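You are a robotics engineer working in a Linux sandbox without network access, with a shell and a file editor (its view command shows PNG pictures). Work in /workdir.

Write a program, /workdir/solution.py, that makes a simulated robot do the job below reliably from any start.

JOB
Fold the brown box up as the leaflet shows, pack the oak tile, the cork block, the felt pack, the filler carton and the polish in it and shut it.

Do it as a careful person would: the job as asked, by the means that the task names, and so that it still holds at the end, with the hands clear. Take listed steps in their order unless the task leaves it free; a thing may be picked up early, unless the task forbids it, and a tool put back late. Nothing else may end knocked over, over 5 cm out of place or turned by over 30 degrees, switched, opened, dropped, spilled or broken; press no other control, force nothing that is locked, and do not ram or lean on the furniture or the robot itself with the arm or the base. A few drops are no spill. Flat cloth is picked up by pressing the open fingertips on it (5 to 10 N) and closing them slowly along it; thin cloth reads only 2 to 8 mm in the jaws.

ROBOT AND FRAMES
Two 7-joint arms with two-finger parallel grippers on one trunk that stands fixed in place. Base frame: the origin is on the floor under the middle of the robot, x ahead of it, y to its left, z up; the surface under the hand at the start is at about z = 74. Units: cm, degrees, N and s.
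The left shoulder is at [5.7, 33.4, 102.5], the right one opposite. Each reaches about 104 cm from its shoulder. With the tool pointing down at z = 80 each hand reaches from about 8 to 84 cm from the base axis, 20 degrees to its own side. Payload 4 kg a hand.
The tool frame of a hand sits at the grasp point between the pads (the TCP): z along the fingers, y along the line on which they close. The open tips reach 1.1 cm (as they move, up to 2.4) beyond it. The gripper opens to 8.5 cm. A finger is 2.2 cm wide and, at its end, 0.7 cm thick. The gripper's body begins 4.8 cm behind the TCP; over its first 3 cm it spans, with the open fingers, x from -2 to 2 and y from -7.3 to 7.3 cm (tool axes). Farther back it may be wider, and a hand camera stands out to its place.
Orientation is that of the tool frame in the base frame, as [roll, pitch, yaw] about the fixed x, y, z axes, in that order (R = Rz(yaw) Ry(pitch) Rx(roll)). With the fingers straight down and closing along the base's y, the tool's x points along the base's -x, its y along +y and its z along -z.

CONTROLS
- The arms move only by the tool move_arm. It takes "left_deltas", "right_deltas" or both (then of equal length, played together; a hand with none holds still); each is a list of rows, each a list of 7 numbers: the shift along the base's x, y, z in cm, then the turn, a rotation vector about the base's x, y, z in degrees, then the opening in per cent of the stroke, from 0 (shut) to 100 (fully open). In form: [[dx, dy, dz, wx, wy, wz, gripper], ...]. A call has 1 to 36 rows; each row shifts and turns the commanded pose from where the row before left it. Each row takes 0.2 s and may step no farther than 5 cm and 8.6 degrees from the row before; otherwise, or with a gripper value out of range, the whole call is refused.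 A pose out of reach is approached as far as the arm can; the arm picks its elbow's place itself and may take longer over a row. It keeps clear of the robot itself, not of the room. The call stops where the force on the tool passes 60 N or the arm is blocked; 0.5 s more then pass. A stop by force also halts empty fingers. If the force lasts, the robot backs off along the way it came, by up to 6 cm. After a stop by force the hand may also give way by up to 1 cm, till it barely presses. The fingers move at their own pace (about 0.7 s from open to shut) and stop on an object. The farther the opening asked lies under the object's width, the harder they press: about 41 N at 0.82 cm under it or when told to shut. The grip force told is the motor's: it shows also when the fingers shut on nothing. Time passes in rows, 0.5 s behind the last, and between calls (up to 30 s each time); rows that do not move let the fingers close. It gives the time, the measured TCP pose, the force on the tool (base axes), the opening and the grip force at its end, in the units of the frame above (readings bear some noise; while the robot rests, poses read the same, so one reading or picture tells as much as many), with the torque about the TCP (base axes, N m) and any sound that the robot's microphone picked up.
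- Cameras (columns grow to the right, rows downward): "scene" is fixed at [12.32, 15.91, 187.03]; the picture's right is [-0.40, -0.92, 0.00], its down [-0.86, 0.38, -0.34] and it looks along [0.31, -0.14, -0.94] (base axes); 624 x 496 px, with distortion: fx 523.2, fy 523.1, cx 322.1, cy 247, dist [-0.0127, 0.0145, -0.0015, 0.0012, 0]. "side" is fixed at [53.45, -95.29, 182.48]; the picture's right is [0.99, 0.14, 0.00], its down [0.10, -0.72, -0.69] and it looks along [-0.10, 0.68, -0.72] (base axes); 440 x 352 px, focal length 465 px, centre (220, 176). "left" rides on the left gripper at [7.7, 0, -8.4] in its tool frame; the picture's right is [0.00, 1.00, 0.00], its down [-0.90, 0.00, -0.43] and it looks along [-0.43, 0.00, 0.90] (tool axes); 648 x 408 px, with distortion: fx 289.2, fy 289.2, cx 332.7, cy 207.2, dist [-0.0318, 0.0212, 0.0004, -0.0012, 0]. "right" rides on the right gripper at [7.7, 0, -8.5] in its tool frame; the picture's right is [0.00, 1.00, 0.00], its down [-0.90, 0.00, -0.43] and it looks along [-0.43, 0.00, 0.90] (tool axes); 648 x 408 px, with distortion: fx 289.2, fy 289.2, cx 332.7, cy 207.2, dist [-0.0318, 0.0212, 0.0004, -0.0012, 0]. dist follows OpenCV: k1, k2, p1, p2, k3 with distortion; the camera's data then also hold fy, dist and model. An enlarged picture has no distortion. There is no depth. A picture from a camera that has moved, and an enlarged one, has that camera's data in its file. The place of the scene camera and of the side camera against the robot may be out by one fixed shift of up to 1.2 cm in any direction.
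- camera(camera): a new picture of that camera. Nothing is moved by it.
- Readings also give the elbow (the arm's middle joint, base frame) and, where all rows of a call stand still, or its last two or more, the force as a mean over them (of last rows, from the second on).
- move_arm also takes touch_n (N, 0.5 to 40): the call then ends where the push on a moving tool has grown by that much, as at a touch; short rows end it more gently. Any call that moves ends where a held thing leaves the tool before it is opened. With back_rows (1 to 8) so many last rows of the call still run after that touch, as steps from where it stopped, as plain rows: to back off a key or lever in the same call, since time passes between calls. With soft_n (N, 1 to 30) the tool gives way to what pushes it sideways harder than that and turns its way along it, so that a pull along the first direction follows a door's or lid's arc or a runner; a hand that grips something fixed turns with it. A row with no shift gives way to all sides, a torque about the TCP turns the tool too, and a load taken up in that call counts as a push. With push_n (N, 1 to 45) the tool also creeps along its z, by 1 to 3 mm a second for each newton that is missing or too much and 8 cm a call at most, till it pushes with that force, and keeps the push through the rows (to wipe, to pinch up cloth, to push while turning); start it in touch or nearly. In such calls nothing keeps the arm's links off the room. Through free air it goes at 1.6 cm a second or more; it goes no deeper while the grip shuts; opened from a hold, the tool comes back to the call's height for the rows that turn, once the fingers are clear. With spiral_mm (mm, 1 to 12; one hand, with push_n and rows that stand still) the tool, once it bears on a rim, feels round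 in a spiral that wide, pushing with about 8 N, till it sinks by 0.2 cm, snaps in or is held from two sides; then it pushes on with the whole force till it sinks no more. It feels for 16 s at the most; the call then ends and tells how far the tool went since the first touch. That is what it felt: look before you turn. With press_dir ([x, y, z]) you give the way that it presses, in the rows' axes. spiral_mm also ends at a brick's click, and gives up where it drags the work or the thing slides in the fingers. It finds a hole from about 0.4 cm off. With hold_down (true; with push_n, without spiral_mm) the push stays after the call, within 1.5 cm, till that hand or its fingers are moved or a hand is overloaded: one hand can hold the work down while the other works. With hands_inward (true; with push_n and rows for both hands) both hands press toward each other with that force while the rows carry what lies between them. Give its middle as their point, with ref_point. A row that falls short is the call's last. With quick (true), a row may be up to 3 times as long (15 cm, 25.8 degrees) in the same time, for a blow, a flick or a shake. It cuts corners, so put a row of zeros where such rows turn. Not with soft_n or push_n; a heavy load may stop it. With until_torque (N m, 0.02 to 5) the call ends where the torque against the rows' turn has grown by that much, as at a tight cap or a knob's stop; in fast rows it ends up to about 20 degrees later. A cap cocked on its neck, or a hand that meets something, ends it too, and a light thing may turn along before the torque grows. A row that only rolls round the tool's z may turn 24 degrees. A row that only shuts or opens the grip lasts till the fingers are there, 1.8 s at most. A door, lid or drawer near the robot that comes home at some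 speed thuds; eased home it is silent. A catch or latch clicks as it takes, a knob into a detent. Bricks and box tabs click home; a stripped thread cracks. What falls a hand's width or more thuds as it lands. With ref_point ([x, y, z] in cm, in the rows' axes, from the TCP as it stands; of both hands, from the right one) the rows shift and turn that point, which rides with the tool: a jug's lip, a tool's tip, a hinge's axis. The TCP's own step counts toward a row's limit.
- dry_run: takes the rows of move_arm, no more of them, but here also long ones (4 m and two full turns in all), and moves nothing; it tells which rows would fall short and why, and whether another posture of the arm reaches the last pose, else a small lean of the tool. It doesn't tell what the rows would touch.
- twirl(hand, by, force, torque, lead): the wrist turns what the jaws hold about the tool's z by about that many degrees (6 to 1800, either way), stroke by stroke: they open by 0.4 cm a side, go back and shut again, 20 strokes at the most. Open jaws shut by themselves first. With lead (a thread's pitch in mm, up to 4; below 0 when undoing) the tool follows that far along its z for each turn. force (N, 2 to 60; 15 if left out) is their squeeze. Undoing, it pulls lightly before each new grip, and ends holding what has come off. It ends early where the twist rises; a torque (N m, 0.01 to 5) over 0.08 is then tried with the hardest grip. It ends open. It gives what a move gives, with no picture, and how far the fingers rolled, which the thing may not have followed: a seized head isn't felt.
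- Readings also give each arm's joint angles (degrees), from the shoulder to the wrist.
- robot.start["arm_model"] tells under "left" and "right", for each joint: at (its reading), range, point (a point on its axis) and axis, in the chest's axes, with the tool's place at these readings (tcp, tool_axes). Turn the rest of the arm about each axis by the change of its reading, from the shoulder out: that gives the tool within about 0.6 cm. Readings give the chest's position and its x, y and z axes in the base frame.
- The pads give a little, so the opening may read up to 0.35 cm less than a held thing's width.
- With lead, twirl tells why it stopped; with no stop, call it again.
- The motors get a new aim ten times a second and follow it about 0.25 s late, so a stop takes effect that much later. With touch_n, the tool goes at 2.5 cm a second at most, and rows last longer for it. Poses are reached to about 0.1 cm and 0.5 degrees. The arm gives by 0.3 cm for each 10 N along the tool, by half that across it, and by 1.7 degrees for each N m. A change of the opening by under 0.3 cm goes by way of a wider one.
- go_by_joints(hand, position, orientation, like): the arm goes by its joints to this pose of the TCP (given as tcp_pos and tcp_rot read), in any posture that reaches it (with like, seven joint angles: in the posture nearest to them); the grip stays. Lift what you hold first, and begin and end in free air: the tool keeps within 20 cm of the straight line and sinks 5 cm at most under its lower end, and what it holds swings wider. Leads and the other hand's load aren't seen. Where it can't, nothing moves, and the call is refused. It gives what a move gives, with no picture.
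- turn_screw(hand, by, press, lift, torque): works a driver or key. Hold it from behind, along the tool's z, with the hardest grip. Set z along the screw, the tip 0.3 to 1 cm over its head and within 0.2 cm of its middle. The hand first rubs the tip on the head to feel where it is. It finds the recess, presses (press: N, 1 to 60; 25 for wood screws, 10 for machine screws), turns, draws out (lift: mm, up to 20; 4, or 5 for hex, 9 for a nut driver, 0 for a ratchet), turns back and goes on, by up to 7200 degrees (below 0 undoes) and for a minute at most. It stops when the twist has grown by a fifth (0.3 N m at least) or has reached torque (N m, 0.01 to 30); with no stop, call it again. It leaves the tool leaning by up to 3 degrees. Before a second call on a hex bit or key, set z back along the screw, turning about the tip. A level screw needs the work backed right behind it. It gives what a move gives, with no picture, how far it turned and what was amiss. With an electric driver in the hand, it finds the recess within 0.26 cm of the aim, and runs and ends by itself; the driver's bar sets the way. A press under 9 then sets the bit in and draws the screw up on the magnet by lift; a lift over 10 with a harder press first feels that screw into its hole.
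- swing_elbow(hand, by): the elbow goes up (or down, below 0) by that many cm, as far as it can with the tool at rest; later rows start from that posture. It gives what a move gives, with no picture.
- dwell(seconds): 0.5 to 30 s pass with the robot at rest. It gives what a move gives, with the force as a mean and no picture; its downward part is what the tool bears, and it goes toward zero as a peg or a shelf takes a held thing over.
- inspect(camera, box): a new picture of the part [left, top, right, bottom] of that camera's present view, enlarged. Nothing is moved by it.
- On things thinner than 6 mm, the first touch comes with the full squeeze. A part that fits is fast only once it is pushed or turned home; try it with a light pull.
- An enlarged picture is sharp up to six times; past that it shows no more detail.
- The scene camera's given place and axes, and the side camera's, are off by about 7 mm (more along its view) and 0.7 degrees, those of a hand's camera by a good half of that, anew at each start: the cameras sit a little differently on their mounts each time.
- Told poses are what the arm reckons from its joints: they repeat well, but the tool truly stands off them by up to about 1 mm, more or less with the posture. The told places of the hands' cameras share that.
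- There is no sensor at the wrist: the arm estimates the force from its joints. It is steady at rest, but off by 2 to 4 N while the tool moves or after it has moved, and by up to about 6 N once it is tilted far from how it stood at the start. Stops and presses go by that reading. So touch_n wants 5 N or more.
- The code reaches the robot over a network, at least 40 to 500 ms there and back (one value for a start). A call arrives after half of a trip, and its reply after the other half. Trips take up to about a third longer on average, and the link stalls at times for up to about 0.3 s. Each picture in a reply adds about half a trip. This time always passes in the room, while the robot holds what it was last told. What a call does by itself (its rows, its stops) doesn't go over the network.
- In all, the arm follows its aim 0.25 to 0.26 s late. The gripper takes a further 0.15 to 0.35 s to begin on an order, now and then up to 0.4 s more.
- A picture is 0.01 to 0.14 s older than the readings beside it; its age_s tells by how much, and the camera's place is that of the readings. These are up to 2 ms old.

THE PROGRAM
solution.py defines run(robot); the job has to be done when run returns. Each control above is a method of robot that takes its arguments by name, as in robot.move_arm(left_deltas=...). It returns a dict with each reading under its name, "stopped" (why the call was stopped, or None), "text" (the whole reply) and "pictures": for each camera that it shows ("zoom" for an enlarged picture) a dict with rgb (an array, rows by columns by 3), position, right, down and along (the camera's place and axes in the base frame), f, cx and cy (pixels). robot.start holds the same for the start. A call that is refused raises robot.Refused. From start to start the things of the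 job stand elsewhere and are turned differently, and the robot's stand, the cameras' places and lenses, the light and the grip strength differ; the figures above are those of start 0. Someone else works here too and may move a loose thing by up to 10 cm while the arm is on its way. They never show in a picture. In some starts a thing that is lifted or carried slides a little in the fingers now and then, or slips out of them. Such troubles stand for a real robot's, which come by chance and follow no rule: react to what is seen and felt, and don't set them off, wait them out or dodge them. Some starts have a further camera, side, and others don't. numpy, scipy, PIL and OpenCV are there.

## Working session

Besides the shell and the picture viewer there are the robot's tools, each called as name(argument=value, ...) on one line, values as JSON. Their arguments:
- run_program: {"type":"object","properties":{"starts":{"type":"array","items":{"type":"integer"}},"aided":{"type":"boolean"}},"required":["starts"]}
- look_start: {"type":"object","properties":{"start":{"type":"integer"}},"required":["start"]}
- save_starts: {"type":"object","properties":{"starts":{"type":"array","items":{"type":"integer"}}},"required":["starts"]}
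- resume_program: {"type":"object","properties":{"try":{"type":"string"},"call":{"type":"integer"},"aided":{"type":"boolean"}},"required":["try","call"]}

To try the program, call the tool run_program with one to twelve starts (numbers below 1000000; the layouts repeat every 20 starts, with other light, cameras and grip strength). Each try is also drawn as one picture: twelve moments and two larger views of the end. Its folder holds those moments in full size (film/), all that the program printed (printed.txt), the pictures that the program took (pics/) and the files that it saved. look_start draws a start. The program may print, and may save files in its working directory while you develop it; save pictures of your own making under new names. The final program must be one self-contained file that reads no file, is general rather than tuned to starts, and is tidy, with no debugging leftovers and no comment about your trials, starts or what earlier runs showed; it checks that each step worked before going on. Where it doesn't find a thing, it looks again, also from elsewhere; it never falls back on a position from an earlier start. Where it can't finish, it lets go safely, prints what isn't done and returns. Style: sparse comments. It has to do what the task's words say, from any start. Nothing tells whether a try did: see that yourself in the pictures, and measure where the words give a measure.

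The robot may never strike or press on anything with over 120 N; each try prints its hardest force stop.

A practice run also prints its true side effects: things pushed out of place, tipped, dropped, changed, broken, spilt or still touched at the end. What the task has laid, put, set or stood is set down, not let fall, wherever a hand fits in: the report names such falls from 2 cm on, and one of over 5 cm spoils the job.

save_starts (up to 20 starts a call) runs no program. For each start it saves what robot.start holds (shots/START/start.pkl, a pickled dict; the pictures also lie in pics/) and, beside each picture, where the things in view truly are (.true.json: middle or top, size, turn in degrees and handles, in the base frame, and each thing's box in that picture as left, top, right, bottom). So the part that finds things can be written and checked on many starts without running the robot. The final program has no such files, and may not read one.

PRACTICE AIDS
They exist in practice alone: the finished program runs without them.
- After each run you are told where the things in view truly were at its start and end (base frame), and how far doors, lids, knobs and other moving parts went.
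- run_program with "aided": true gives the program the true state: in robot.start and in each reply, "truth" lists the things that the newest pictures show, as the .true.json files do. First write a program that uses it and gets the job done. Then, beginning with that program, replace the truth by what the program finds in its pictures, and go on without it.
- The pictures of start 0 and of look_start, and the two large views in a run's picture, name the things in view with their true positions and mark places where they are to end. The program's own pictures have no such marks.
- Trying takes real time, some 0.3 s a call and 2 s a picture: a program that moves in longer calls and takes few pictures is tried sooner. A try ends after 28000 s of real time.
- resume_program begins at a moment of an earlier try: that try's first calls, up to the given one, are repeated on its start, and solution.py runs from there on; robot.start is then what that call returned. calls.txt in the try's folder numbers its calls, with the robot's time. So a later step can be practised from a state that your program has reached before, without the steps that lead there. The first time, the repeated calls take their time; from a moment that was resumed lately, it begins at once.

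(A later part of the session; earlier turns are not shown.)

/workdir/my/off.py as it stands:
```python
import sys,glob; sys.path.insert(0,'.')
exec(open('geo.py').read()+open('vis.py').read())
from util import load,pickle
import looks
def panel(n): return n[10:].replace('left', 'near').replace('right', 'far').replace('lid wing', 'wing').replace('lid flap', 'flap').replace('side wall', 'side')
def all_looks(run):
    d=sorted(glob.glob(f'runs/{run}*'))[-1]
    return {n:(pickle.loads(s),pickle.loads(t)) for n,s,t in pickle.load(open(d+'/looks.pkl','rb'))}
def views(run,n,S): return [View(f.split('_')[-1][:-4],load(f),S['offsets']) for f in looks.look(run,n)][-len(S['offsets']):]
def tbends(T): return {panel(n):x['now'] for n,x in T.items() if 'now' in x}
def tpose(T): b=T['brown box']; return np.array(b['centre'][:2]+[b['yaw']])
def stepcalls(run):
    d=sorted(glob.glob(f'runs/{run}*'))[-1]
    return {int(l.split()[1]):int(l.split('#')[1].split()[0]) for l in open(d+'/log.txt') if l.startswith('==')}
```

```bash
cd /workdir && cat vis.py && cat looks.py && ls runs/072_start107/pics | tail -12
```

```text
# Tints run between two ends, as print or shade mixes in. The cork block's underside is dark red.
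TINTS = [('oak tile', (-0.02, 0.11, 0.2), (0.0, 0.08, -0.05)),
         ('cork block', (0.09, -0.15, 0.05), (0.11, -0.18, -0.2)),
         ('cork block', (0.41, 0.11, -0.6), (0.37, 0.05, -0.85)),
         ('felt pack', (-0.58, -0.04, -0.25), (-0.28, 0.11, 0.22)),
         ('filler carton', (0.65, 0.09, -0.65), (0.2, 0.15, 0.0)),
         ('polish', (-0.11, 0.14, 0.45), (-0.07, 0.03, 0.1)),
         ('card', (0.0, 0.0, 0.1), (0.03, -0.05, -1.2)),
         ('table', (-0.36, 0.14, -0.1), (-0.34, 0.08, -1.2)),
         ('metal', (-0.15, 0.24, 0.3), (-0.15, 0.24, -0.15)),
         ('grey', (-0.15, 0.23, -0.35), (-0.15, 0.2, -2.0))]
TO_TINT, BLACK = np.float32([[1, 0, 0], [-1, -1, 1], [0, 1, 0]]), 4
TINT_SPREAD = np.array([0.04, 0.035, 0.2], np.float32)
TABLE_TINT = np.array([-0.35, 0.13, -0.2])
CAMERA_LEEWAY = np.array([0.7, 0.7, 1.5, 0.7, 0.7, 0.7])


class View:
    """A picture. Its tint is log(R/G), log(B/G) and log G, each less that of the card."""

    def __init__(self, camera, picture, offsets):
        self.camera, self.offsets = camera, offsets
        self.position = np.array(picture['position'], float)
        self.axes = np.array([picture[key] for key in ('right', 'down', 'along')], float).T
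        self.focal = np.array([picture['f'], picture.get('fy') or picture['f']])
        self.centre = np.array([picture['cx'], picture['cy']])
        self.lens = np.zeros(5) if picture.get('dist') is None else picture['dist']
        tint = np.log(cv2.GaussianBlur(np.asarray(picture['rgb'], np.float32), (0, 0), 0.7) + BLACK) @ TO_TINT
        some = tint[::4, ::4][tint[::4, ::4, 2] > 4.2]
        green, warm = -some[:, 0] - some[:, 1], some[:, 0] - some[:, 1]
        table, card = some[(green > 0.17) & (warm < 0.03)] - TABLE_TINT, some[warm > 0.14]
        sample = table if len(table) > min(800, len(card)) else card
        self.card_tint = np.median(sample if len(sample) else tint.reshape(-1, 3), 0).astype(np.float32)
        self.tint = tint - self.card_tint
        red, blue, light = cv2.split(self.tint)
        self.table = ((red < -0.25) & (light > -1.2)).astype(np.float32)
        self.card = ((red > -0.08) & (red < 0.3) & (blue < 0.06) & (light > -1.5)).astype(np.float32)
        self.white = ((np.abs(red + 0.12) < 0.07) & (blue > 0.1) & (light > -0.15)).astype(np.float32)

    @cached_property
    def likeness(self):
        """For each of TINTS, how much each pixel looks like it rather than like the others, from 0 to 1."""
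        nearness = {}
        for name, *ends in TINTS:
            clipped = np.minimum((ends + self.card_tint) @ np.linalg.inv(TO_TINT), np.log(255 + BLACK)) @ TO_TINT
            a, b = np.float32(clipped - self.card_tint) / TINT_SPREAD
            off = self.tint / TINT_SPREAD - a
            off -= np.clip(off @ (b - a) / max((b - a) @ (b - a), 0.01), 0, 1)[..., None] * (b - a)
            nearness[name] = nearness.get(name, 0) + np.exp(-2 * np.linalg.norm(off, axis=2))
        total = np.sort(list(nearness.values()), 0)[-2:].sum(0) + np.float32(0.001)
        return {name: np.minimum(1, 1.4 * near / total) for name, near in nearness.items()}

    def project(self, points, offset=None):
        offset = self.offsets[self.camera] if offset is None else offset
        seen = ((points - self.position) @ self.axes - offset[:3]) @ turn(offset[3:])
        x, y = np.moveaxis(np.clip(seen[..., :2] / np.maximum(seen[..., 2:], 0.5), -3, 3), -1, 0)
        k1, k2, p1, p2, k3 = self.lens
        r2 = np.minimum(x * x + y * y, 2.2)
        scale = 1 + r2 * (k1 + r2 * (k2 + r2 * k3))
        bent = [x * scale + 2 * p1 * x * y + p2 * (r2 + 2 * x * x), y * scale + 2 * p2 * x * y + p1 * (r2 + 2 * y * y)]
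        return np.stack(bent, -1) * self.focal + self.centre

    def read(self, image, points):
        return pick(image, self.project(points))

    def trust(self, pose):
        steepness = unit(self.position - at_height(pose, TABLE))[2]
        return np.interp(steepness, [0.3, 0.6, 0.9], [0.5, 0.85, 1]) * (1.15 if self.camera in HANDS else 0.9)

    def cover(self, bodies):
        """The pixels that convex bodies cover, each given by points on it."""
        mask = np.zeros(self.card.shape, np.uint8)
        for points in bodies:
            seen = (points - self.position) @ self.axes
            points = points[np.abs(seen[:, :2]).max(1) < 3 * seen[:, 2]]
            if len(points) > 2:
                cv2.fillConvexPoly(mask, cv2.convexHull(np.int32(8 * self.project(points))), 1, shift=3)
        return mask.astype(np.float32)

    def silhouette(self, pose, bends):
        return self.cover(placed(points, pose) for points in folded(SLABS, bends))

    def edges(self, pose, bends, span):
        """Finds where card gives way to table within span cm of the box's outline.

        Gives the flat points, the pixels found for them, the normals in the picture and a weight (0 where none was found).
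        """
        flat, points, tangents, normals = {}, [], [], []
        for name, (R, t) in frames(bends).items():
            p, n = RIMS[name]
            spin = turn(pose[2] * UP) @ R
            sight = (self.position - placed(p @ R.T + t, pose)) @ spin
            flat[name] = p - CARD / 2 * np.sign(sight[:, 2:] * (sight * n).sum(1, keepdims=True)) * UP
            points.append(placed(flat[name] @ R.T + t, pose))
            tangents.append(np.cross(n, UP) @ spin.T)
            normals.append(n @ spin.T)
        points = np.vstack(points)
        pixels = self.project(points)
        normal = (self.project(points + 0.1 * np.vstack(tangents)) - pixels)[:, ::-1] * [1, -1]
        normal *= np.sign((normal * (self.project(points + 0.1 * np.vstack(normals)) - pixels)).sum(1, keepdims=True))
        normal /= np.linalg.norm(normal, axis=1, keepdims=True) + 1e-9
        scale = self.focal[0] / np.maximum((points - self.position) @ self.axes[:, 2], 8)
        steps = np.arange(-30, 31)
        across = pixels[:, None] + steps[:, None] * normal[:, None]
        red = pick(self.tint[..., 0] + 0.17, across) - 0.17
        card, table = pick(self.card, across) > 0.9, pick(self.table, across) > 0.9
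        near = np.abs(steps[3:-3]) <= 1 + span * scale[:, None]
        fall = (red[:, 2:-4] - red[:, 4:-2]) * card[:, :-6] * table[:, 6:] * near
        best = fall.argmax(1)
        window = np.take_along_axis(red, best[:, None] + np.arange(7), 1)
        share = np.clip((window - window[:, -1:]) / np.maximum(window[:, :1] - window[:, -1:], 0.1), 0, 1)
        covered = pick(self.silhouette(pose, bends), pixels[:, None] + [[2], [4]] * normal[:, None]).max(1)
        found = (fall.max(1) > 0.06) & (covered < 0.5)
        return flat, pixels + (steps[best] - 0.8 + share.sum(1))[:, None] * normal, normal, found / (0.4 + 0.05 * scale)


def pick(image, pixels):
    flat = np.ascontiguousarray(pixels, np.float32).reshape(-1, pixels.shape[-2], 2)
    parts = [cv2.remap(image, flat[k:k + 30000], None, cv2.INTER_LINEAR) for k in range(0, len(flat), 30000)]
    return np.concatenate(parts).reshape(pixels.shape[:-1] + image.shape[2:])


def search(score, pose, span, step, finest=0.1):
    """The pose with the highest score within span of a pose, on ever finer grids."""
    span, step = np.array(span, float), np.array(step, float)
    while True:
        poses = pose + grid(*[np.arange(-round(a / b), round(a / b) + 1) * b for a, b in zip(span, step)])
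        scores = np.concatenate([score(poses[k:k + 2000]) for k in range(0, len(poses), 2000)])
        pose = poses[scores.argmax()]
        if step[0] <= finest:
            return pose, scores.max()
        span, step = step, step / 3


def locate_box(views, pose, bends, span):
    """A coarse pose: the one at which the panels cover most card and least table."""
    points = np.vstack(folded({name: p - 0.5 * n for name, (p, n) in RIMS.items()}, bends))[::4]
    images = [view.card - 2 * view.table for view in views]
    return search(lambda poses: sum(view.read(image, placed(points, poses)).mean(1) for view, image in zip(views, images)),
                  pose, span, (2.5, 2.5, 7.5), 0.3)[0]


def locate_bend(views, pose, bends, name):
    """A panel's coarse bend: the one, near to that expected, at which the box covers most card and least table."""
    middle = placed(folded(SLABS, bends)[list(PANELS).index(name)], pose).mean(0)
    weights = [(np.linalg.norm(middle - view.position) / view.focal[0]) ** 2 * (1 if view.camera in HANDS else 0.4)
               for view in views]
    images = [(view.card - view.table) * np.float32(weight) for view, weight in zip(views, weights)]

    def area(bend):
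        return sum((view.silhouette(pose, {**bends, name: bend}) * image).sum() for view, image in zip(views, images))
    least = -60.0 if name.endswith(' ear') else 0.0
    return max(np.arange(least, 115, 6), key=lambda bend: area(bend) - min(0.3 * abs(bend - bends[name]), 3))


def fit_box(views, pose, bends, fast=(), calibrate=False):
    """Fits the outline, and if asked the cameras' offsets. Gives the pose, the bends and the number of edge points."""
    slack, bends = [name for name, bend in bends.items() if bend and name not in fast], dict(bends)
    offsets = views[0].offsets
    cameras = sorted({view.camera for view in views}) if calibrate else []
    prior = np.concatenate([pose, [bends[name] for name in slack], np.zeros(6 * len(cameras))])
    leeway = np.concatenate([[1, 1, 2], [4] * len(slack)] + [CAMERA_LEEWAY * (0.55 if c in HANDS else 1) for c in cameras])

    def unpack(x):
        bends.update(zip(slack, x[3:]))
        offsets.update(zip(cameras, x[3 + len(slack):].reshape(-1, 6).copy()))
        return x[:3]

    def misses(x):
        pose = unpack(x)
        where = frames(bends)
        parts = []
        for view, (flat, pixels, normal, weight) in zip(views, found):
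            used = weight > 0
            points = np.vstack([flat[name] @ R.T + t for name, (R, t) in where.items()])[used]
            miss = dot(view.project(placed(points, pose)) - pixels[used], normal[used]) * weight[used]
            parts.append(0.4 * miss / (1 + miss ** 2) ** 0.3)
        return np.concatenate(parts + [(x - prior) / leeway])
    x = np.concatenate([prior[:3 + len(slack)]] + [offsets[c] for c in cameras])
    for span in (2.5, 1.2, 0.5, 0.25):
        found = [view.edges(unpack(x), bends, span) for view in views]
        result = least_squares(misses, x, x_scale=leeway, max_nfev=8)
        x = result.x
    return unpack(x), bends, sum(np.count_nonzero(edge[3]) for edge in found)


def locate_leaflet(views, box_pose):
    """The leaflet's pose: white paper above its foot, bare table before the foot and beside it."""
    paper = LEAFLET[::5] * [0.94, 0.96, 0.94] + [0.3, 0, 0.5]
    foot, before = grid([0.4], np.linspace(-20.5, 20.5, 40), [0.65]), grid([-0.6], np.linspace(-21, 21, 40), [0])
    beside = grid(np.linspace(0, 0.4, 8), [-1, 1]) @ [[15.7, 0, 25.5], [0, 22.5, 0]]

    def score(poses):
        return sum(weight * view.read(view.white, placed(points, poses)).mean(1) for view in views
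                   for weight, points in ((1, paper), (1, foot), (-1, before), (-0.5, beside)))
    return search(score, np.append(placed([[24, 0, 0]], box_pose)[0, :2], box_pose[2]), (12, 21, 30), (1, 3, 3), 0.2)[0]


def fitness(view, own, name, size, poses, lie, every=1):
    """How well a thing fits its own pixels at each of the poses, up to 1."""
    def read(image, outsets, down=0.0):
        return view.read(image, placed(propped(top_rim(name, size, *outsets)[::every] - down * UP, lie), poses))
    table, ground = view.likeness['table'], view.likeness['table'] + view.likeness['card']
    inner = read(own, (-0.15, -0.45, -1.0)).mean(1) - read(table, [-1.0], size[2]).mean(1)
    spill = np.minimum(*[read(own, (0.15, 0.45), down) for down in (0, size[2])]).mean(1)
    free = np.maximum(*[read(ground, [1.2], down) for down in (0, size[2])]).mean(1)
    return (inner - spill) * np.minimum(1, 1.6 * free)


def locate_thing(view, own, name, size, pose, span, level):
    """The pose, at that level and within span cm of a pose, at which a thing fits best, and its fitness."""
    score, turns = partial(fitness, view, own, name, size, lie=level * UP), name != TIN
    found = search(partial(score, every=5), pose, (span, span, 90 * turns), (1.2, 1.2, 30), 1.2)[0]
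    found = search(partial(score, every=2), found, (2.4, 2.4, 90 * turns), (0.6, 0.6, 10), 0.6)[0]
    found, best = search(score, found, (0.6, 0.6, 9 * turns), (0.2, 0.2, 3), 0.05)
    found[2] = pose[2] + wrap(found[2] - pose[2], 90 if size[0] == size[1] else 180)
    return found, best


def locate_fallen(sights, name, size, top, yaw, eye):
    """Fits a thing's level and tilt too, by a random search that starts along the line from an eye through its top.

    Each sight is a view with its pixels of the thing and of the ground. Gives the pose, the lie and the area explained.
    """
    ring, shares = top_rim(name, size, 0), np.arange(0.1, 1, 0.2)
    outward = np.cross(np.roll(ring, -1, 0) - np.roll(ring, 1, 0), UP) / (2 * len(shares))
    skin = np.vstack([ring * [s, s, 1] for s in shares] + [ring * [1, 1, s] for s in shares])
    patches = np.vstack([s * np.outer(dot(ring, outward), UP) for s in shares] + [size[2] * outward] * len(shares))
    # A shaded side may look like the ground, so only the top loses by covering it.
    worth = np.repeat([[1, -1], [0.8, 0]], len(skin) // 2, 0) / np.prod(SIZES[name][:2])
    ranges = [np.linalg.norm(view.position - top) for view, _, _ in sights]
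    images = [cv2.GaussianBlur(np.dstack(pixels), (0, 0), 0.28 * view.focal[0] / far)
              for (view, *pixels), far in zip(sights, ranges)]

    def score(tries):
        poses, lies = tries[:, :3], tries[:, 3:]
        points, ends = (placed(propped(p, lies), poses) for p in (skin, skin + patches))
        foot, tilt = propped(ring * [1, 1, 0], lies)[..., 2].min(1), np.linalg.norm(lies[:, :2], axis=1)
        total = -0.015 * foot - excess(0, foot) - 0.003 * tilt - 0.05 * excess(tilt, 35)
        for (view, _, _), image, far in zip(sights, images, ranges):
            rays = view.position - points
            areas = excess(dot(ends - points, rays), 0) * far ** 2 / dot(rays, rays) ** 1.5
            total += excess(dot(areas, dot(view.read(image, points), worth)), 0) * (1 if view.camera in HANDS else 0.5)
        return total
    random, ray = np.random.default_rng(0), (eye - top) / (eye - top)[2]
    tries = random.normal([*top[:2], yaw, 0, 0, 0], [0.7, 0.7, 10 * (name != TIN), 15, 15, 0], (2000, 6))
    tries[:, 5] = random.exponential(2, len(tries))
    tries[:, :2] += np.outer(TABLE + tries[:, 5] + size[2] - top[2], ray[:2])
    for _ in range(12):
        best = tries[np.argsort(-score(tries))[:30]]
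        tries = random.multivariate_normal(best.mean(0), 1.5 * np.cov(best.T), 300)
    return best[0, :3], best[0, 3:], score(best)[0]
# looks.py run cols scale call[:cams]...  -> my/m.png with the pictures of the look that ended at that call
import sys,glob,os
from mont import mont
def pics(run):
    run=sorted(glob.glob(f'runs/{run}*'))[-1]
    fs=sorted((f for f in glob.glob(run+'/pics/*.png') if not os.path.basename(f).startswith('000')),key=lambda f:int(os.path.basename(f).split('_')[0]))
    ns=[int(l.split()[0]) for l in open(run+'/calls.txt') if l.split()[-1] in('camera','inspect')]
    return dict(zip(ns[-len(fs):],fs))
def look(run,n):
    p=pics(run); out=[]
    while n in p and len(out)<4: out.insert(0,p[n]); n-=1
    return out
if __name__=='__main__':
    fs=[]
    for a in sys.argv[4:]:
        n,_,c=a.partition(':'); fs+=[f for f in look(sys.argv[1],int(n)) if not c or any(f.endswith(x+'.png') for x in c.split(','))]
    mont(fs,'my/m.png',int(sys.argv[2]),float(sys.argv[3]))
333_left.json
333_left.png
334_side.json
334_side.png
343_scene.json
343_scene.png
344_right.json
344_right.png
345_left.json
345_left.png
346_side.json
346_side.png
```

```bash
cd /workdir && cat geo.py
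```

```text
from collections import namedtuple
from contextlib import suppress
from functools import cached_property, partial
from itertools import product

import cv2
import numpy as np
from scipy.optimize import least_squares
from scipy.spatial import cKDTree
from scipy.spatial.transform import Rotation as Rot

HANDS = ('left', 'right')
OTHER = {'left': 'right', 'right': 'left'}
OUTWARD = {'left': 1.0, 'right': -1.0}
TABLE = 74.0

# The box's frame lies on the table under the middle of its floor: U leads away from the robot, V toward the lid.
U, V, UP = np.eye(3)
SIDES = {-1: 'near', 1: 'far'}
CARD = 0.3
SIDE_U, WING_U = 10.15, 9.7
EAR_V, WALL_V, LID_V, FLAP_V, INNER_EDGE = 10.32, 10.66, 15.55, 35.85, 20.9
WALL, LID, WING, FLAP = 4.9, 20.3, 4.1, 3.95


class Trouble(Exception):
    pass


class Slip(Trouble):
    pass


def turn(vec):
    return Rot.from_rotvec(np.asarray(vec, float), degrees=True).as_matrix()


def rotvec(R):
    return Rot.from_matrix(R).as_rotvec(degrees=True)


def unit(v):
    return np.asarray(v, float) / (np.linalg.norm(v, axis=-1, keepdims=True) + 1e-12)


def dot(a, b):
    return (a * b).sum(-1)


def excess(value, limit):
    return np.maximum(0, value - limit)


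def at_height(point, z):
    return np.append(point[:2], z)


def rotvec_between(a, b):
    axis = np.cross(a, b)
    size = np.linalg.norm(axis)
    return axis * np.degrees(np.arctan2(size, a @ b)) / max(size, 1e-12)


def cos(deg):
    return np.cos(np.radians(deg))


def sin(deg):
    return np.sin(np.radians(deg))


def heading(deg):
    return np.array([cos(deg), sin(deg), 0.0])


def bearing(v):
    return np.degrees(np.arctan2(v[1], v[0]))


def wrap(deg, period=360):
    return (deg + period / 2) % period - period / 2


def grid(*axes):
    return np.stack(np.meshgrid(*axes, indexing='ij'), -1).reshape(-1, len(axes)).astype(float)


def placed(points, pose):
    """Points of a thing in the base frame, at a pose (x, y, yaw) on the table or at an array of poses."""
    x, y, yaw = np.moveaxis(np.asarray(pose, float), -1, 0)[..., None]
    u, v, z = np.moveaxis(np.asarray(points, float), -1, 0)
    c, s = cos(yaw), sin(yaw)
    return np.stack([x + c * u - s * v, y + s * u + c * v, TABLE + z + 0 * x], -1)


def propped(points, lie):
    """Points of a thing in a lie (its tilt about its length, its tilt about its width, its level) or in an array of lies."""
    return points @ turn(lie * [-1, -1, 0]) + lie[..., None, :] * UP


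def differ(a, b, limits):
    return bool(np.any(np.abs(a - b) > limits))


def mirrored(*half):
    return list(half) + [(-u, v) for u, v in half[::-1]]


# Each panel: its parent, the way outward from its crease, the crease's place along that way, and its flat outline.
PANELS = {
    'floor': (None, V, 0.0, mirrored((SIDE_U, -WALL_V), (SIDE_U, WALL_V))),
    'front wall': ('floor', -V, WALL_V, mirrored((10.3, -WALL_V), (10.3, -15.54))),
    'wall top': ('front wall', -V, 15.54, mirrored((10.3, -15.54), (10.3, -16.24))),
    'inner wall': ('wall top', -V, 16.24, mirrored((9.9, -16.24), (9.57, -INNER_EDGE), (7.3, -INNER_EDGE), (7.1, -21.2),
                                                   (4.2, -21.2), (4.0, -INNER_EDGE))),
    'back wall': ('floor', V, WALL_V, mirrored((SIDE_U, WALL_V), (SIDE_U, LID_V))),
    'lid': ('back wall', V, LID_V, mirrored((WING_U, LID_V), (WING_U, FLAP_V))),
    'flap': ('lid', V, FLAP_V, mirrored((9.2, FLAP_V), (8.05, FLAP_V + FLAP))),
    **{f'{name} {part}': (parent, out, crease, [(side * u, v) for u, v in outline])
       for side, name in SIDES.items() for part, parent, out, crease, outline in (
           ('side', 'floor', side * U, SIDE_U, [(SIDE_U, -EAR_V), (15.07, -EAR_V), (15.07, EAR_V), (SIDE_U, EAR_V)]),
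           ('front ear', name + ' side', -V, EAR_V, [(10.55, -EAR_V), (14.9, -EAR_V), (14.9, -14.25), (13.9, -16.3),
                                                     (10.55, -16.3)]),
           ('back ear', name + ' side', V, EAR_V, [(10.55, EAR_V), (14.9, EAR_V), (14.9, 13.9), (13.9, 15.9),
                                                   (10.55, 15.9)]),
           ('wing', 'lid', side * U, WING_U, [(WING_U, 16.2), (10.7, 16.3), (12.0, 17.5), (13.0, 19.0), (13.8, 20.6),
                                              (13.8, 33.45), (WING_U, 35.1)]))},
}
LOCKED = {'front wall': 90, 'wall top': 95, 'inner wall': 85,
          **{f'{name} {part}': 90 for name in SIDES.values() for part in ('side', 'front ear')}}


def rim(outline, spacing=0.8):
    """Points along an outline, and the way outward at each."""
    corners = np.array([(u, v, 0.0) for u, v in outline])
    ahead = np.roll(corners, -1, 0)
    sense = np.sign(np.cross(corners, ahead)[:, 2].sum())
    points, normals = [], []
    for a, b in zip(corners, ahead):
        count = round(np.linalg.norm(b - a) / spacing)
        points += [a + (b - a) * (k + 0.5) / count for k in range(count)]
        normals += [sense * np.cross(unit(b - a), UP)] * count
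    return np.array(points), np.array(normals)


def field(outline, spacing=2.5):
    """Points along an outline and spread over what it encloses."""
    low, high = np.min(outline, 0), np.max(outline, 0)
    inner = grid(*[np.arange(a + 1.5, b - 1, spacing) for a, b in zip(low, high)], [0])
    return np.vstack([rim(outline, 1.2)[0], inner])


RIMS = {name: rim(panel[3]) for name, panel in PANELS.items()}
FIELDS = {name: field(panel[3]) for name, panel in PANELS.items()}
SLABS = {name: np.array([(u, v, z) for u, v in [*panel[3], *RIMS[name][0][:, :2]] for z in (-CARD / 2, CARD / 2)])
         for name, panel in PANELS.items()}


def frames(bends):
    """The turn and the shift that take each panel's middle plane from the flat blank to its folded place."""
    found = {None: (np.eye(3), CARD / 2 * UP)}
    for name, (parent, out, crease, _) in PANELS.items():
        R, t = found[parent]
        bent = R @ turn(bends[name] * np.cross(out, UP))
        found[name] = bent, t + crease * (R - bent) @ out
    del found[None]
    return found


def folded(parts, bends):
    return [parts[name] @ R.T + t for name, (R, t) in frames(bends).items()]


# The things to pack, in their order: length, width and height, and a place in the box (u, v, heading of the length).
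SIZES = {'oak tile': (7.5, 4.4, 1.8), 'cork block': (6.8, 4.2, 1.9), 'felt pack': (5.4, 5.4, 1.8),
         'filler carton': (8.0, 3.0, 1.7), 'polish': (5.3, 5.3, 1.9)}
SLOTS = {'oak tile': (-4.4, 4.1, 0), 'cork block': (0.0, -3.4, 90), 'felt pack': (-5.55, -3.2, 0),
         'filler carton': (4.2, 4.5, 0), 'polish': (5.55, -3.2, 0)}
TIN = 'polish'
LEAFLET = grid(np.linspace(0, 1, 14) ** 1.5, np.linspace(-1, 1, 44)) @ [[15.7, 0, 25.5], [0, 21.5, 0]]
CIRCLE = np.array([heading(a) for a in range(0, 360, 15)])
SQUARE = np.array([turn(a * UP) @ [1, s, 0] for a in (0, 90, 180, 270) for s in np.linspace(-0.85, 0.85, 6)])


def top_rim(name, size, *outsets):
    """Points round a thing's top face, that far outside its edge."""
    ring = CIRCLE if name == TIN else SQUARE
    return np.vstack([ring * (np.array(size) / 2 + outset) for outset in outsets]) + size[2] * UP
```

View /workdir/runs/072_start107/film.png

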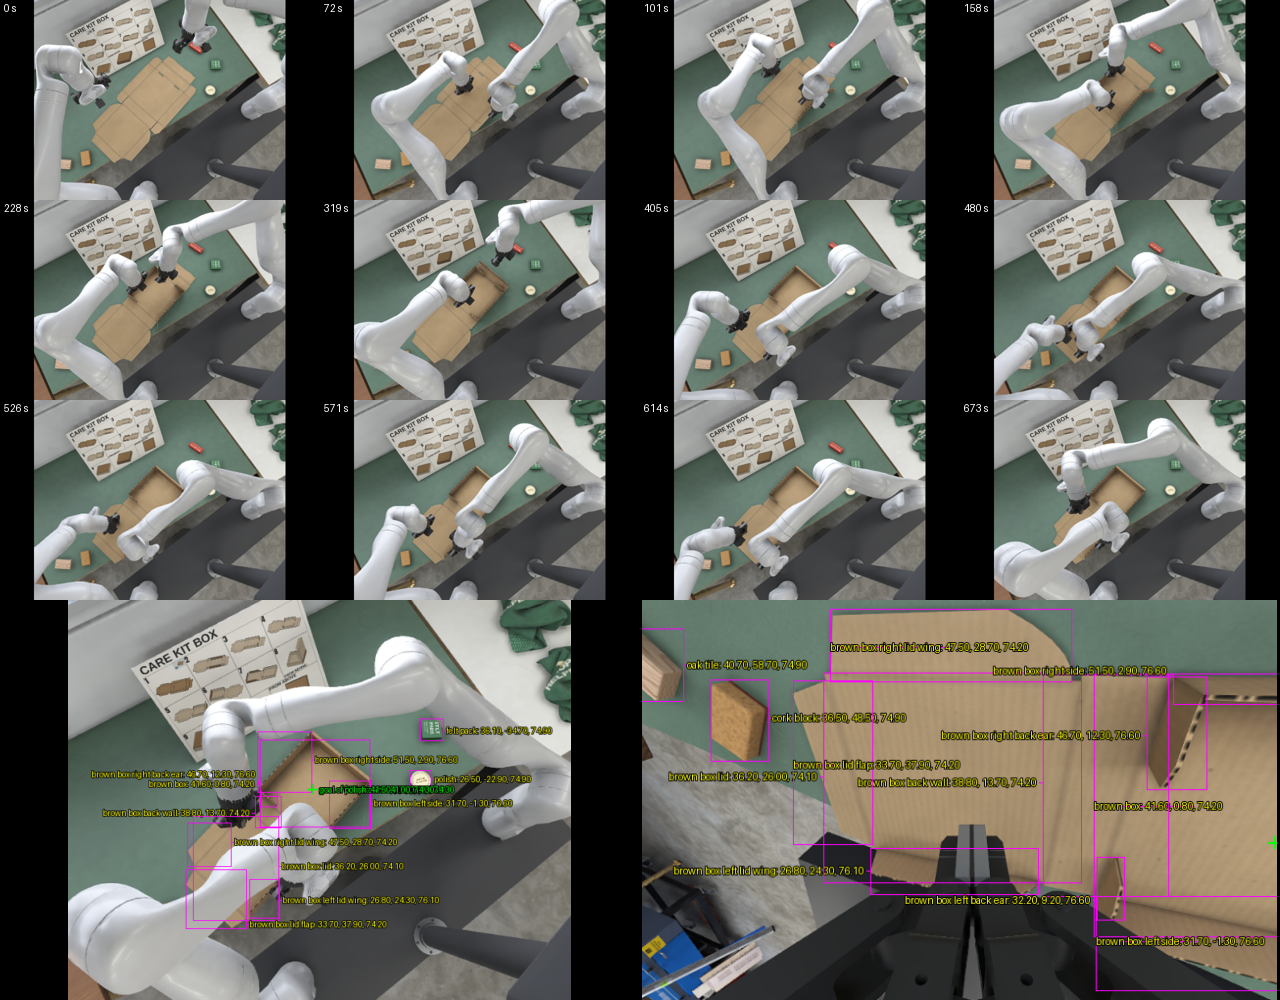

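```bash
cd /workdir && grep -n camera runs/072_start107/calls.txt | awk '{print $1,$2}' | awk -F'[: ]' '{if($2!=p+1 && p) printf "%s(%s) ",p,t; p=$2;t=$3} END{print p}'; cat util.py | head -60; cat dev.py; ls my/t3[0-5].py; head -30 my/t34.py; head -40 my/t35.py
```

```text
7(13.7) 14(26.0) 21(60.2) 35(89.5) 40(97.1) 54(126.4) 60(141.8) 69(163.7) 74(178.0) 83(200.0) 88(208.0) 97(229.9) 103(242.1) 112(264.1) 117(271.8) 125(286.1) 135(309.0) 141(321.3) 161(354.0) 168(370.5) 180(399.1) 186(406.8) 191(413.7) 203(442.7) 209(450.1) 214(456.8) 226(485.5) 232(493.0) 238(501.5) 250(530.1) 256(537.8) 261(544.6) 273(573.3) 279(580.6) 284(587.4) 296(615.9) 302(623.0) 309(638.7) 321
import json,glob,numpy as np,cv2,pickle
from PIL import Image
def load(path):
    c=json.load(open(path[:-4]+'.json')); c['rgb']=np.array(Image.open(path).convert('RGB')); return c
def project(c,P):
    P=np.asarray(P,float)-np.array(c['position'])
    z=P@np.array(c['along']); x=P@np.array(c['right'])/z; y=P@np.array(c['down'])/z
    if c.get('dist') is not None:
        k1,k2,p1,p2,k3=c['dist']; r2=x*x+y*y; s=1+k1*r2+k2*r2*r2+k3*r2**3
        x,y=x*s+2*p1*x*y+p2*(r2+2*x*x), y*s+p1*(r2+2*y*y)+2*p2*x*y
    return np.stack([c['f']*x+c['cx'],c.get('fy',c['f'])*y+c['cy']],-1)
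def rect(c,o,yaw,ur,vr,res,z=74.3):
    a=np.radians(yaw); ex=np.array([np.cos(a),np.sin(a),0]); ey=np.array([-np.sin(a),np.cos(a),0])
    U,V=np.meshgrid(np.arange(ur[1],ur[0],-res),np.arange(vr[1],vr[0],-res),indexing='ij')
    P=np.array([o[0],o[1],z])+U[...,None]*ex+V[...,None]*ey
    m=project(c,P).astype(np.float32)
    return cv2.remap(c['rgb'],m[...,0],m[...,1],cv2.INTER_LINEAR)
def truth(s):
    t={}
    for f in glob.glob(f'shots/{s}/pics/*.true.json'):
        for th in json.load(open(f))['things']: t[th['name']]=th
    return t


# ---- development harness ----
import pickle, base64, traceback, time, sys
def fmt(x):
    if isinstance(x, np.ndarray) and x.shape == (3, 3):
        w = rotvec_between(UP, -x[:, 2]); return f"A({bearing((turn(-w) @ x)[:, 0]):.0f};{w[1]:.0f},{-w[0]:.0f})"
    if isinstance(x, np.ndarray): return str(np.round(x, 1).tolist()).replace(' ', '').replace('.0,', ',').replace('.0]', ']')
    if isinstance(x, (tuple, list)): return '(' + ' '.join(map(fmt, x)) + ')'
    if isinstance(x, float): return f'{x:.1f}'
    return str(x)
def panel(n):
    n = n[10:].replace('left', 'near').replace('right', 'far').replace('lid wing', 'wing').replace('lid flap', 'flap').replace('side wall', 'side')
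    return n
def abbr(n): return {'far wing': 'Fw', 'near wing': 'Nw', 'flap': 'flap', 'lid': 'lid'}.get(n) or ''.join(w[0] for w in n.replace('near', 'N').replace('far', 'F').split())
LINES = []
def log(s, loud=False):
    LINES.append(s)
    if loud or LOUD: print(s)
LOUD = False
class Spy:
    def __init__(self, robot):
        self.robot, self.start, self.Refused = robot, robot.start, robot.Refused
        self.n = CALL0; self.truth = {x['name']: x for x in robot.start.get('truth', [])}; self.g = None; self.shown = {}
    def __getattr__(self, name):
        f = getattr(self.robot, name)
        def call(**kw):
            self.n += 1
            r = f(**kw)
            self.truth.update({x['name']: x for x in r.get('truth', [])})
            for k, v in r.items():
                if 'out of reach' in k: log(f'SHORT #{self.n} {k[:5]} {v} {r[k.split()[0].split("_")[0] + "_joint angles"]}', True)
                if k == 'heard': log(f'SOUND #{self.n} {v}')
            if r.get('stopped'): log(f'STOP #{self.n} ' + r['stopped'][:150])
            return r
        return call
def true_pose(g):
    b = g.robot.truth['brown box']; return np.array(b['centre'][:2] + [b['yaw']])
def true_thing(g, n):
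    b = g.robot.truth[n]; return np.array(b['centre'][:2] + [b['yaw'] + 90 * (n == 'oak tile')])
def say(g, tag, hands):
    s = f" #{g.robot.n} t{g.last['time_s']:.0f} {tag} "
    for h in hands:
        s += f"{h[0]}:{fmt(g.tip(h))} F{fmt(np.round(g.force(h)))} " + (f"w{g.last[h + '_width']:.2f}/{g.last[h + '_gripper_force']:.0f} " if g.last[h + '_width'] > .1 else '')
    for n, x in g.robot.truth.items():
        if n == 'brown box':
            v = np.append(g.to_box(x['centre'])[:2], [x['yaw'] - g.pose[2], x['tilt']])
            if np.abs(v - g.robot.shown.get(n, 9)).max() > .15: s += f"box{fmt(v)} "; g.robot.shown[n] = v
        if 'now' in x and n.startswith('brown') and abs(x['now'] - g.robot.shown.get(n, 0)) > 1.5:
            s += f"{abbr(panel(n))}={x['now']:.0f} "; g.robot.shown[n] = x['now']
    log(s)
def patch(cls, name):
    def deco(f):
        old = getattr(cls, name); setattr(cls, name, lambda self, *a, **k: f(self, partial(old, self), *a, **k))
    return deco
SLOW = []
@patch(Rig, 'move')
def _(g, old, ways, step=3.0, rest=0, **o):
    tag = sys._getframe(2).f_code.co_name; n = max(map(len, ways.values()))
    try:
        if (tag, n) not in SLOW: return old(ways, step, rest, **o)
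        for i in range(n):
            old({h: [w[min(i, len(w) - 1)]] for h, w in ways.items()}, step, rest if i == n - 1 else 0, **o); say(g, f' s{i}', ways)
    finally: say(g, tag, ways)
@patch(Rig, 'set_elbow')
def _(g, old, hand, swivel):
    if abs(g.swivel(hand) - swivel) > 12: log(f' elbow {hand} {g.swivel(hand):.0f}->{swivel} q{fmt(g.reading(hand, "joint angles").round())}')
    old(hand, swivel)
@patch(Bench, 'plan')
def _(g, old, *a):
    r = old(*a)
    log(' plan ' + ' + '.join(f'{c.hand[0]} c{c.cost:.0f} {fmt(c.poses[0][0])}{fmt(c.poses[0][1])} sw{c.swivel} r{min(c.room, 9):.1f}' for c in r) + f' gap{gap(r[0].spheres, r[1].spheres):.1f}')
    return r
def seen(g, tag):
    T = g.robot.truth; s = f' {tag} #{g.robot.n} '
    if 'brown box' in T:
        s += 'err' + fmt(g.pose - true_pose(g)); now = {panel(n): x['now'] for n, x in T.items() if 'now' in x}
        s += ''.join(f' {abbr(n)}={b:.0f}/{now[n]:.0f}' for n, b in g.bends.items() if n in now and abs(b - now[n]) > 3)
        for n, t in g.things.items():
            if n in T:
                e = t.pose - true_thing(g, n); e[2] = wrap(e[2], 90 if n == 'felt pack' else 180) * (n != TIN)
                if n in g.astray: s += f" {n[:3]}@{fmt(g.to_box(T[n]['centre']))}t{T[n]['tilt']}e{fmt(placed(propped(t.size[2] / 2 * UP[None], t.lie), t.pose)[0] - T[n]['centre'])}y{e[2]:.0f}{fmt(t.lie)}h{t.size[2]}"
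                elif np.abs(e / [.45, .45, 4]).max() > 1: s += f' {n[:3]}{fmt(e)}'
    else: s += fmt(g.pose) + ''.join(f' {abbr(n)}={b:.0f}' for n, b in g.bends.items() if b) + ''.join(f' {n[:3]}{fmt(g.to_box(t.pose)[:2])}' for n, t in g.things.items())
    log(s + ''.join(f' no-{n[:3]}' for n in g.things if n not in g.in_sight))
@patch(Bench, 'look')
def _(g, old, *a, **k):
    r = old(*a, **k); seen(g, 'MOVED' if r else 'look'); return r
SAVED = {}
LOOKS = []
@patch(Bench, 'take_views')
def _(g, old):
    old(); LOOKS.append((g.robot.n, state(g), pickle.dumps(g.robot.truth)))
@patch(Job, 'slid')
def _(g, old, name, size, work):
    r = old(name, size, work); t = g.robot.truth.get(name)
    log(f' slid {fmt(r)}' + (f" true {fmt(g.to_box(t['centre']) - at_height(SLOTS[name], CARD + SIZES[name][2] / 2) - g.tip(work.hand) + work.poses[3][0])} tilt {t['tilt']}" if t else ''))
    return r
def state(g): return pickle.dumps({k: ({n: tuple(t) for n, t in v.items()} if k == 'things' else v) for k, v in g.__dict__.items() if k not in ('robot', 'last', 'arm', 'views', 'former_views', 'chosen', 'failed')})
def run(robot):
    spy = Spy(robot); g = Job(spy)
    if STATE:
        g.__dict__.update(pickle.loads(base64.b64decode(STATE))); g.things = {n: Thing(*t) for n, t in g.things.items()}
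    steps = list({'find the box': g.survey, **g.steps()}.items())
    try:
        for k, (title, step) in list(enumerate(steps))[FIRST:LAST + 1]:
            SAVED[k] = (spy.n, state(g)); log(f'== {k} {title} #{spy.n} t{g.last.get("time_s", 0):.0f}')
            if not g.attempt(title, step): log('FAILED ' + title, True); break
            if k == 0: seen(g, 'survey'); log(' offsets ' + ' '.join(c + fmt(o) for c, o in g.offsets.items()))
        else:
            SAVED[k + 1] = (spy.n, state(g)); log(f'DONE #{spy.n} t{g.last["time_s"]:.0f} cpu{time.process_time():.0f}', True)
    except Exception as e:
        log(traceback.format_exc()); log(f'CRASH {e!r} line {traceback.extract_tb(e.__traceback__)[-1].lineno}', True)
    finally:
        pickle.dump(SAVED, open('saved.pkl', 'wb')); pickle.dump(LOOKS, open('looks.pkl', 'wb')); open('log.txt', 'w').write('\n'.join(LINES) + '\n')
@patch(Bench, 'let_go')
def _(g, old):
    log(f'TROUBLE #{g.robot.n} {sys.exc_info()[1]}'); old()
_lb = locate_bend
def locate_bend(views, pose, bends, name):
    r = _lb(views, pose, bends, name)
    if bends[name] == 15: log(f' LIFT {r}')
    return r
my/t30.py
my/t31.py
my/t32.py
my/t33.py
my/t34.py
my/t35.py
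exec(open('my/off.py').read()); exec(open('rig.py').read()+open('plan.py').read())
run='063_start70'
g=Bench.__new__(Bench); g.pose=np.array([61.8,-6.45,-17.]); g.bends={**dict.fromkeys(PANELS,0.),**LOCKED,'near back ear':90,'far back ear':90,'back wall':28,'near wing':92,'far wing':92,'flap':22}; g.leaflet=np.array([86.,-6,-6])
S={'offsets':{c:np.zeros(6) for c in {f.split('_')[-1][:-4] for f in looks.look(run,424)}}}
g.things={k:Thing(at_height(g.to_base(at_height(SLOTS[k],0)),-17+SLOTS[k][2]),SIZES[k],CARD*UP) for k in SIZES}
for n in (424,430):
    g.views=views(run,n,S); known=Thing(at_height(g.to_base(at_height(SLOTS[TIN],0)),-17),SIZES[TIN],CARD*UP)
    for v,s in zip(g.views,g.flat_sightings(TIN,known,13)):
        p,sc=locate_thing(v,g.pixels(v,TIN),TIN,known.size,known.pose,0,CARD)
        print(n,v.camera,round(s.fitness,2),g.to_box(s.thing.pose)[:2].round(1),'| local',round(sc*v.trust(p),2),g.to_box(p)[:2].round(1),v.card_tint.round(2))
v=[v for v in views(run,424,S) if v.camera=='right'][0]
cv2.imwrite('my/m.png',np.hstack([255*v.likeness[k][:260,200:520] for k in ('polish','oak tile','metal','card')]+[255*g.pixels(v,TIN)[:260,200:520]]))
exec(open('my/off.py').read())
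import re
for d in sorted(glob.glob('runs/04[4-9]_*')+glob.glob('runs/05[0-9]_*')+glob.glob('runs/06[0-5]_*')):
    try: k=stepcalls(d[5:]); L=all_looks(d[5:])
    except Exception: continue
    if 7 not in k or 8 not in k: continue
    ns=sorted(L); i=ns.index(k[8]) if k[8] in ns else None
    if i is None or i+2>=len(ns): continue
    t=tbends(L[ns[i]][1]); b=L[ns[i+1]][0]['bends']; c=L[ns[i+2]][0]['bends']
    txt=open(d+'/log.txt').read(); s=txt.split('== 7')[1].split('== 8')[0]; lf=[l for l in s.split('\n') if 'lift_edge' in l][-1]
    s8=txt.split('== 8')[1].split('== 9')[0]
    print(d[5:8],d[14:],'true %.0f %.0f %.0f'%(t['front wall'],t['wall top'],t['inner wall']),'est %.0f %.0f / %.0f %.0f'%(b['front wall'],b['wall top'],c['front wall'],c['wall top']),'' if re.search(r'wt=\d\d',lf) else 'NOLIFT',s8.count('TROUBLE') or '',end=' ;; ')
```

```bash
cd /workdir && cat my/off.py; for d in runs/*; do [ -f $d/looks.pkl ] && [ -d $d/pics ] && echo -n "$(basename $d)($(ls $d/pics | wc -l)) "; done; echo; df -h /workdir | tail -1; nproc; python3 looks.py 072_start107 4 0.6 180 186 203 321
```

```text
import sys,glob; sys.path.insert(0,'.')
exec(open('geo.py').read()+open('vis.py').read())
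from util import load,pickle
import looks
def panel(n): return n[10:].replace('left', 'near').replace('right', 'far').replace('lid wing', 'wing').replace('lid flap', 'flap').replace('side wall', 'side')
def all_looks(run):
    d=sorted(glob.glob(f'runs/{run}*'))[-1]
    return {n:(pickle.loads(s),pickle.loads(t)) for n,s,t in pickle.load(open(d+'/looks.pkl','rb'))}
def views(run,n,S): return [View(f.split('_')[-1][:-4],load(f),S['offsets']) for f in looks.look(run,n)][-len(S['offsets']):]
def tbends(T): return {panel(n):x['now'] for n,x in T.items() if 'now' in x}
def tpose(T): b=T['brown box']; return np.array(b['centre'][:2]+[b['yaw']])
def stepcalls(run):
    d=sorted(glob.glob(f'runs/{run}*'))[-1]
    return {int(l.split()[1]):int(l.split('#')[1].split()[0]) for l in open(d+'/log.txt') if l.startswith('==')}
039_start24(16) 039_start25(16) 039_start28(16) 039_start30(16) 039_start33(16) 039_start34(16) 039_start35(16) 039_start36(16) 040_start23(96) 041_start24(216) 041_start25(352) 041_start30(464) 041_start33(216) 041_start34(336) 041_start35(392) 042_start24(120) 043_start24(24) 044_start0(384) 044_start1(344) 044_start2(376) 044_start3(424) 044_start5(368) 044_start7(232) 044_start8(368) 044_start9(344) 045_start35(176) 045_start7(144) 046_start11(344) 046_start12(368) 046_start13(360) 046_start14(400) 046_start16(400) 046_start17(448) 046_start18(352) 046_start4(360) 047_start12(34) 048_start12(18) 049_start14(18) 050_start14(170) 051_start14(306) 052_start14(194) 054_start45(368) 054_start46(344) 054_start52(368) 054_start54(352) 056_start0(128) 058_start1011(310) 058_start1018(394) 058_start64(358) 058_start67(394) 059_start1002(406) 059_start1005(360) 059_start1009(452) 059_start1011(412) 059_start1013(550) 059_start1016(406) 059_start64(460) 059_start67(316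) 060_start1005(90) 061_start1000(370) 061_start1001(412) 061_start1003(376) 061_start1006(394) 061_start1008(394) 061_start1010(448) 061_start1015(440) 061_start1017(436) 062_start1015(60) 065_start80(144) 068_start80(42) 069_start80(42) 070_start2000(152) 070_start2004(184) 070_start2005(152) 070_start2006(176) 070_start2010(152) 070_start2013(152) 070_start2015(176) 070_start2016(192) 
/dev/vda        252G  9.8G   72G  13% /
2
```

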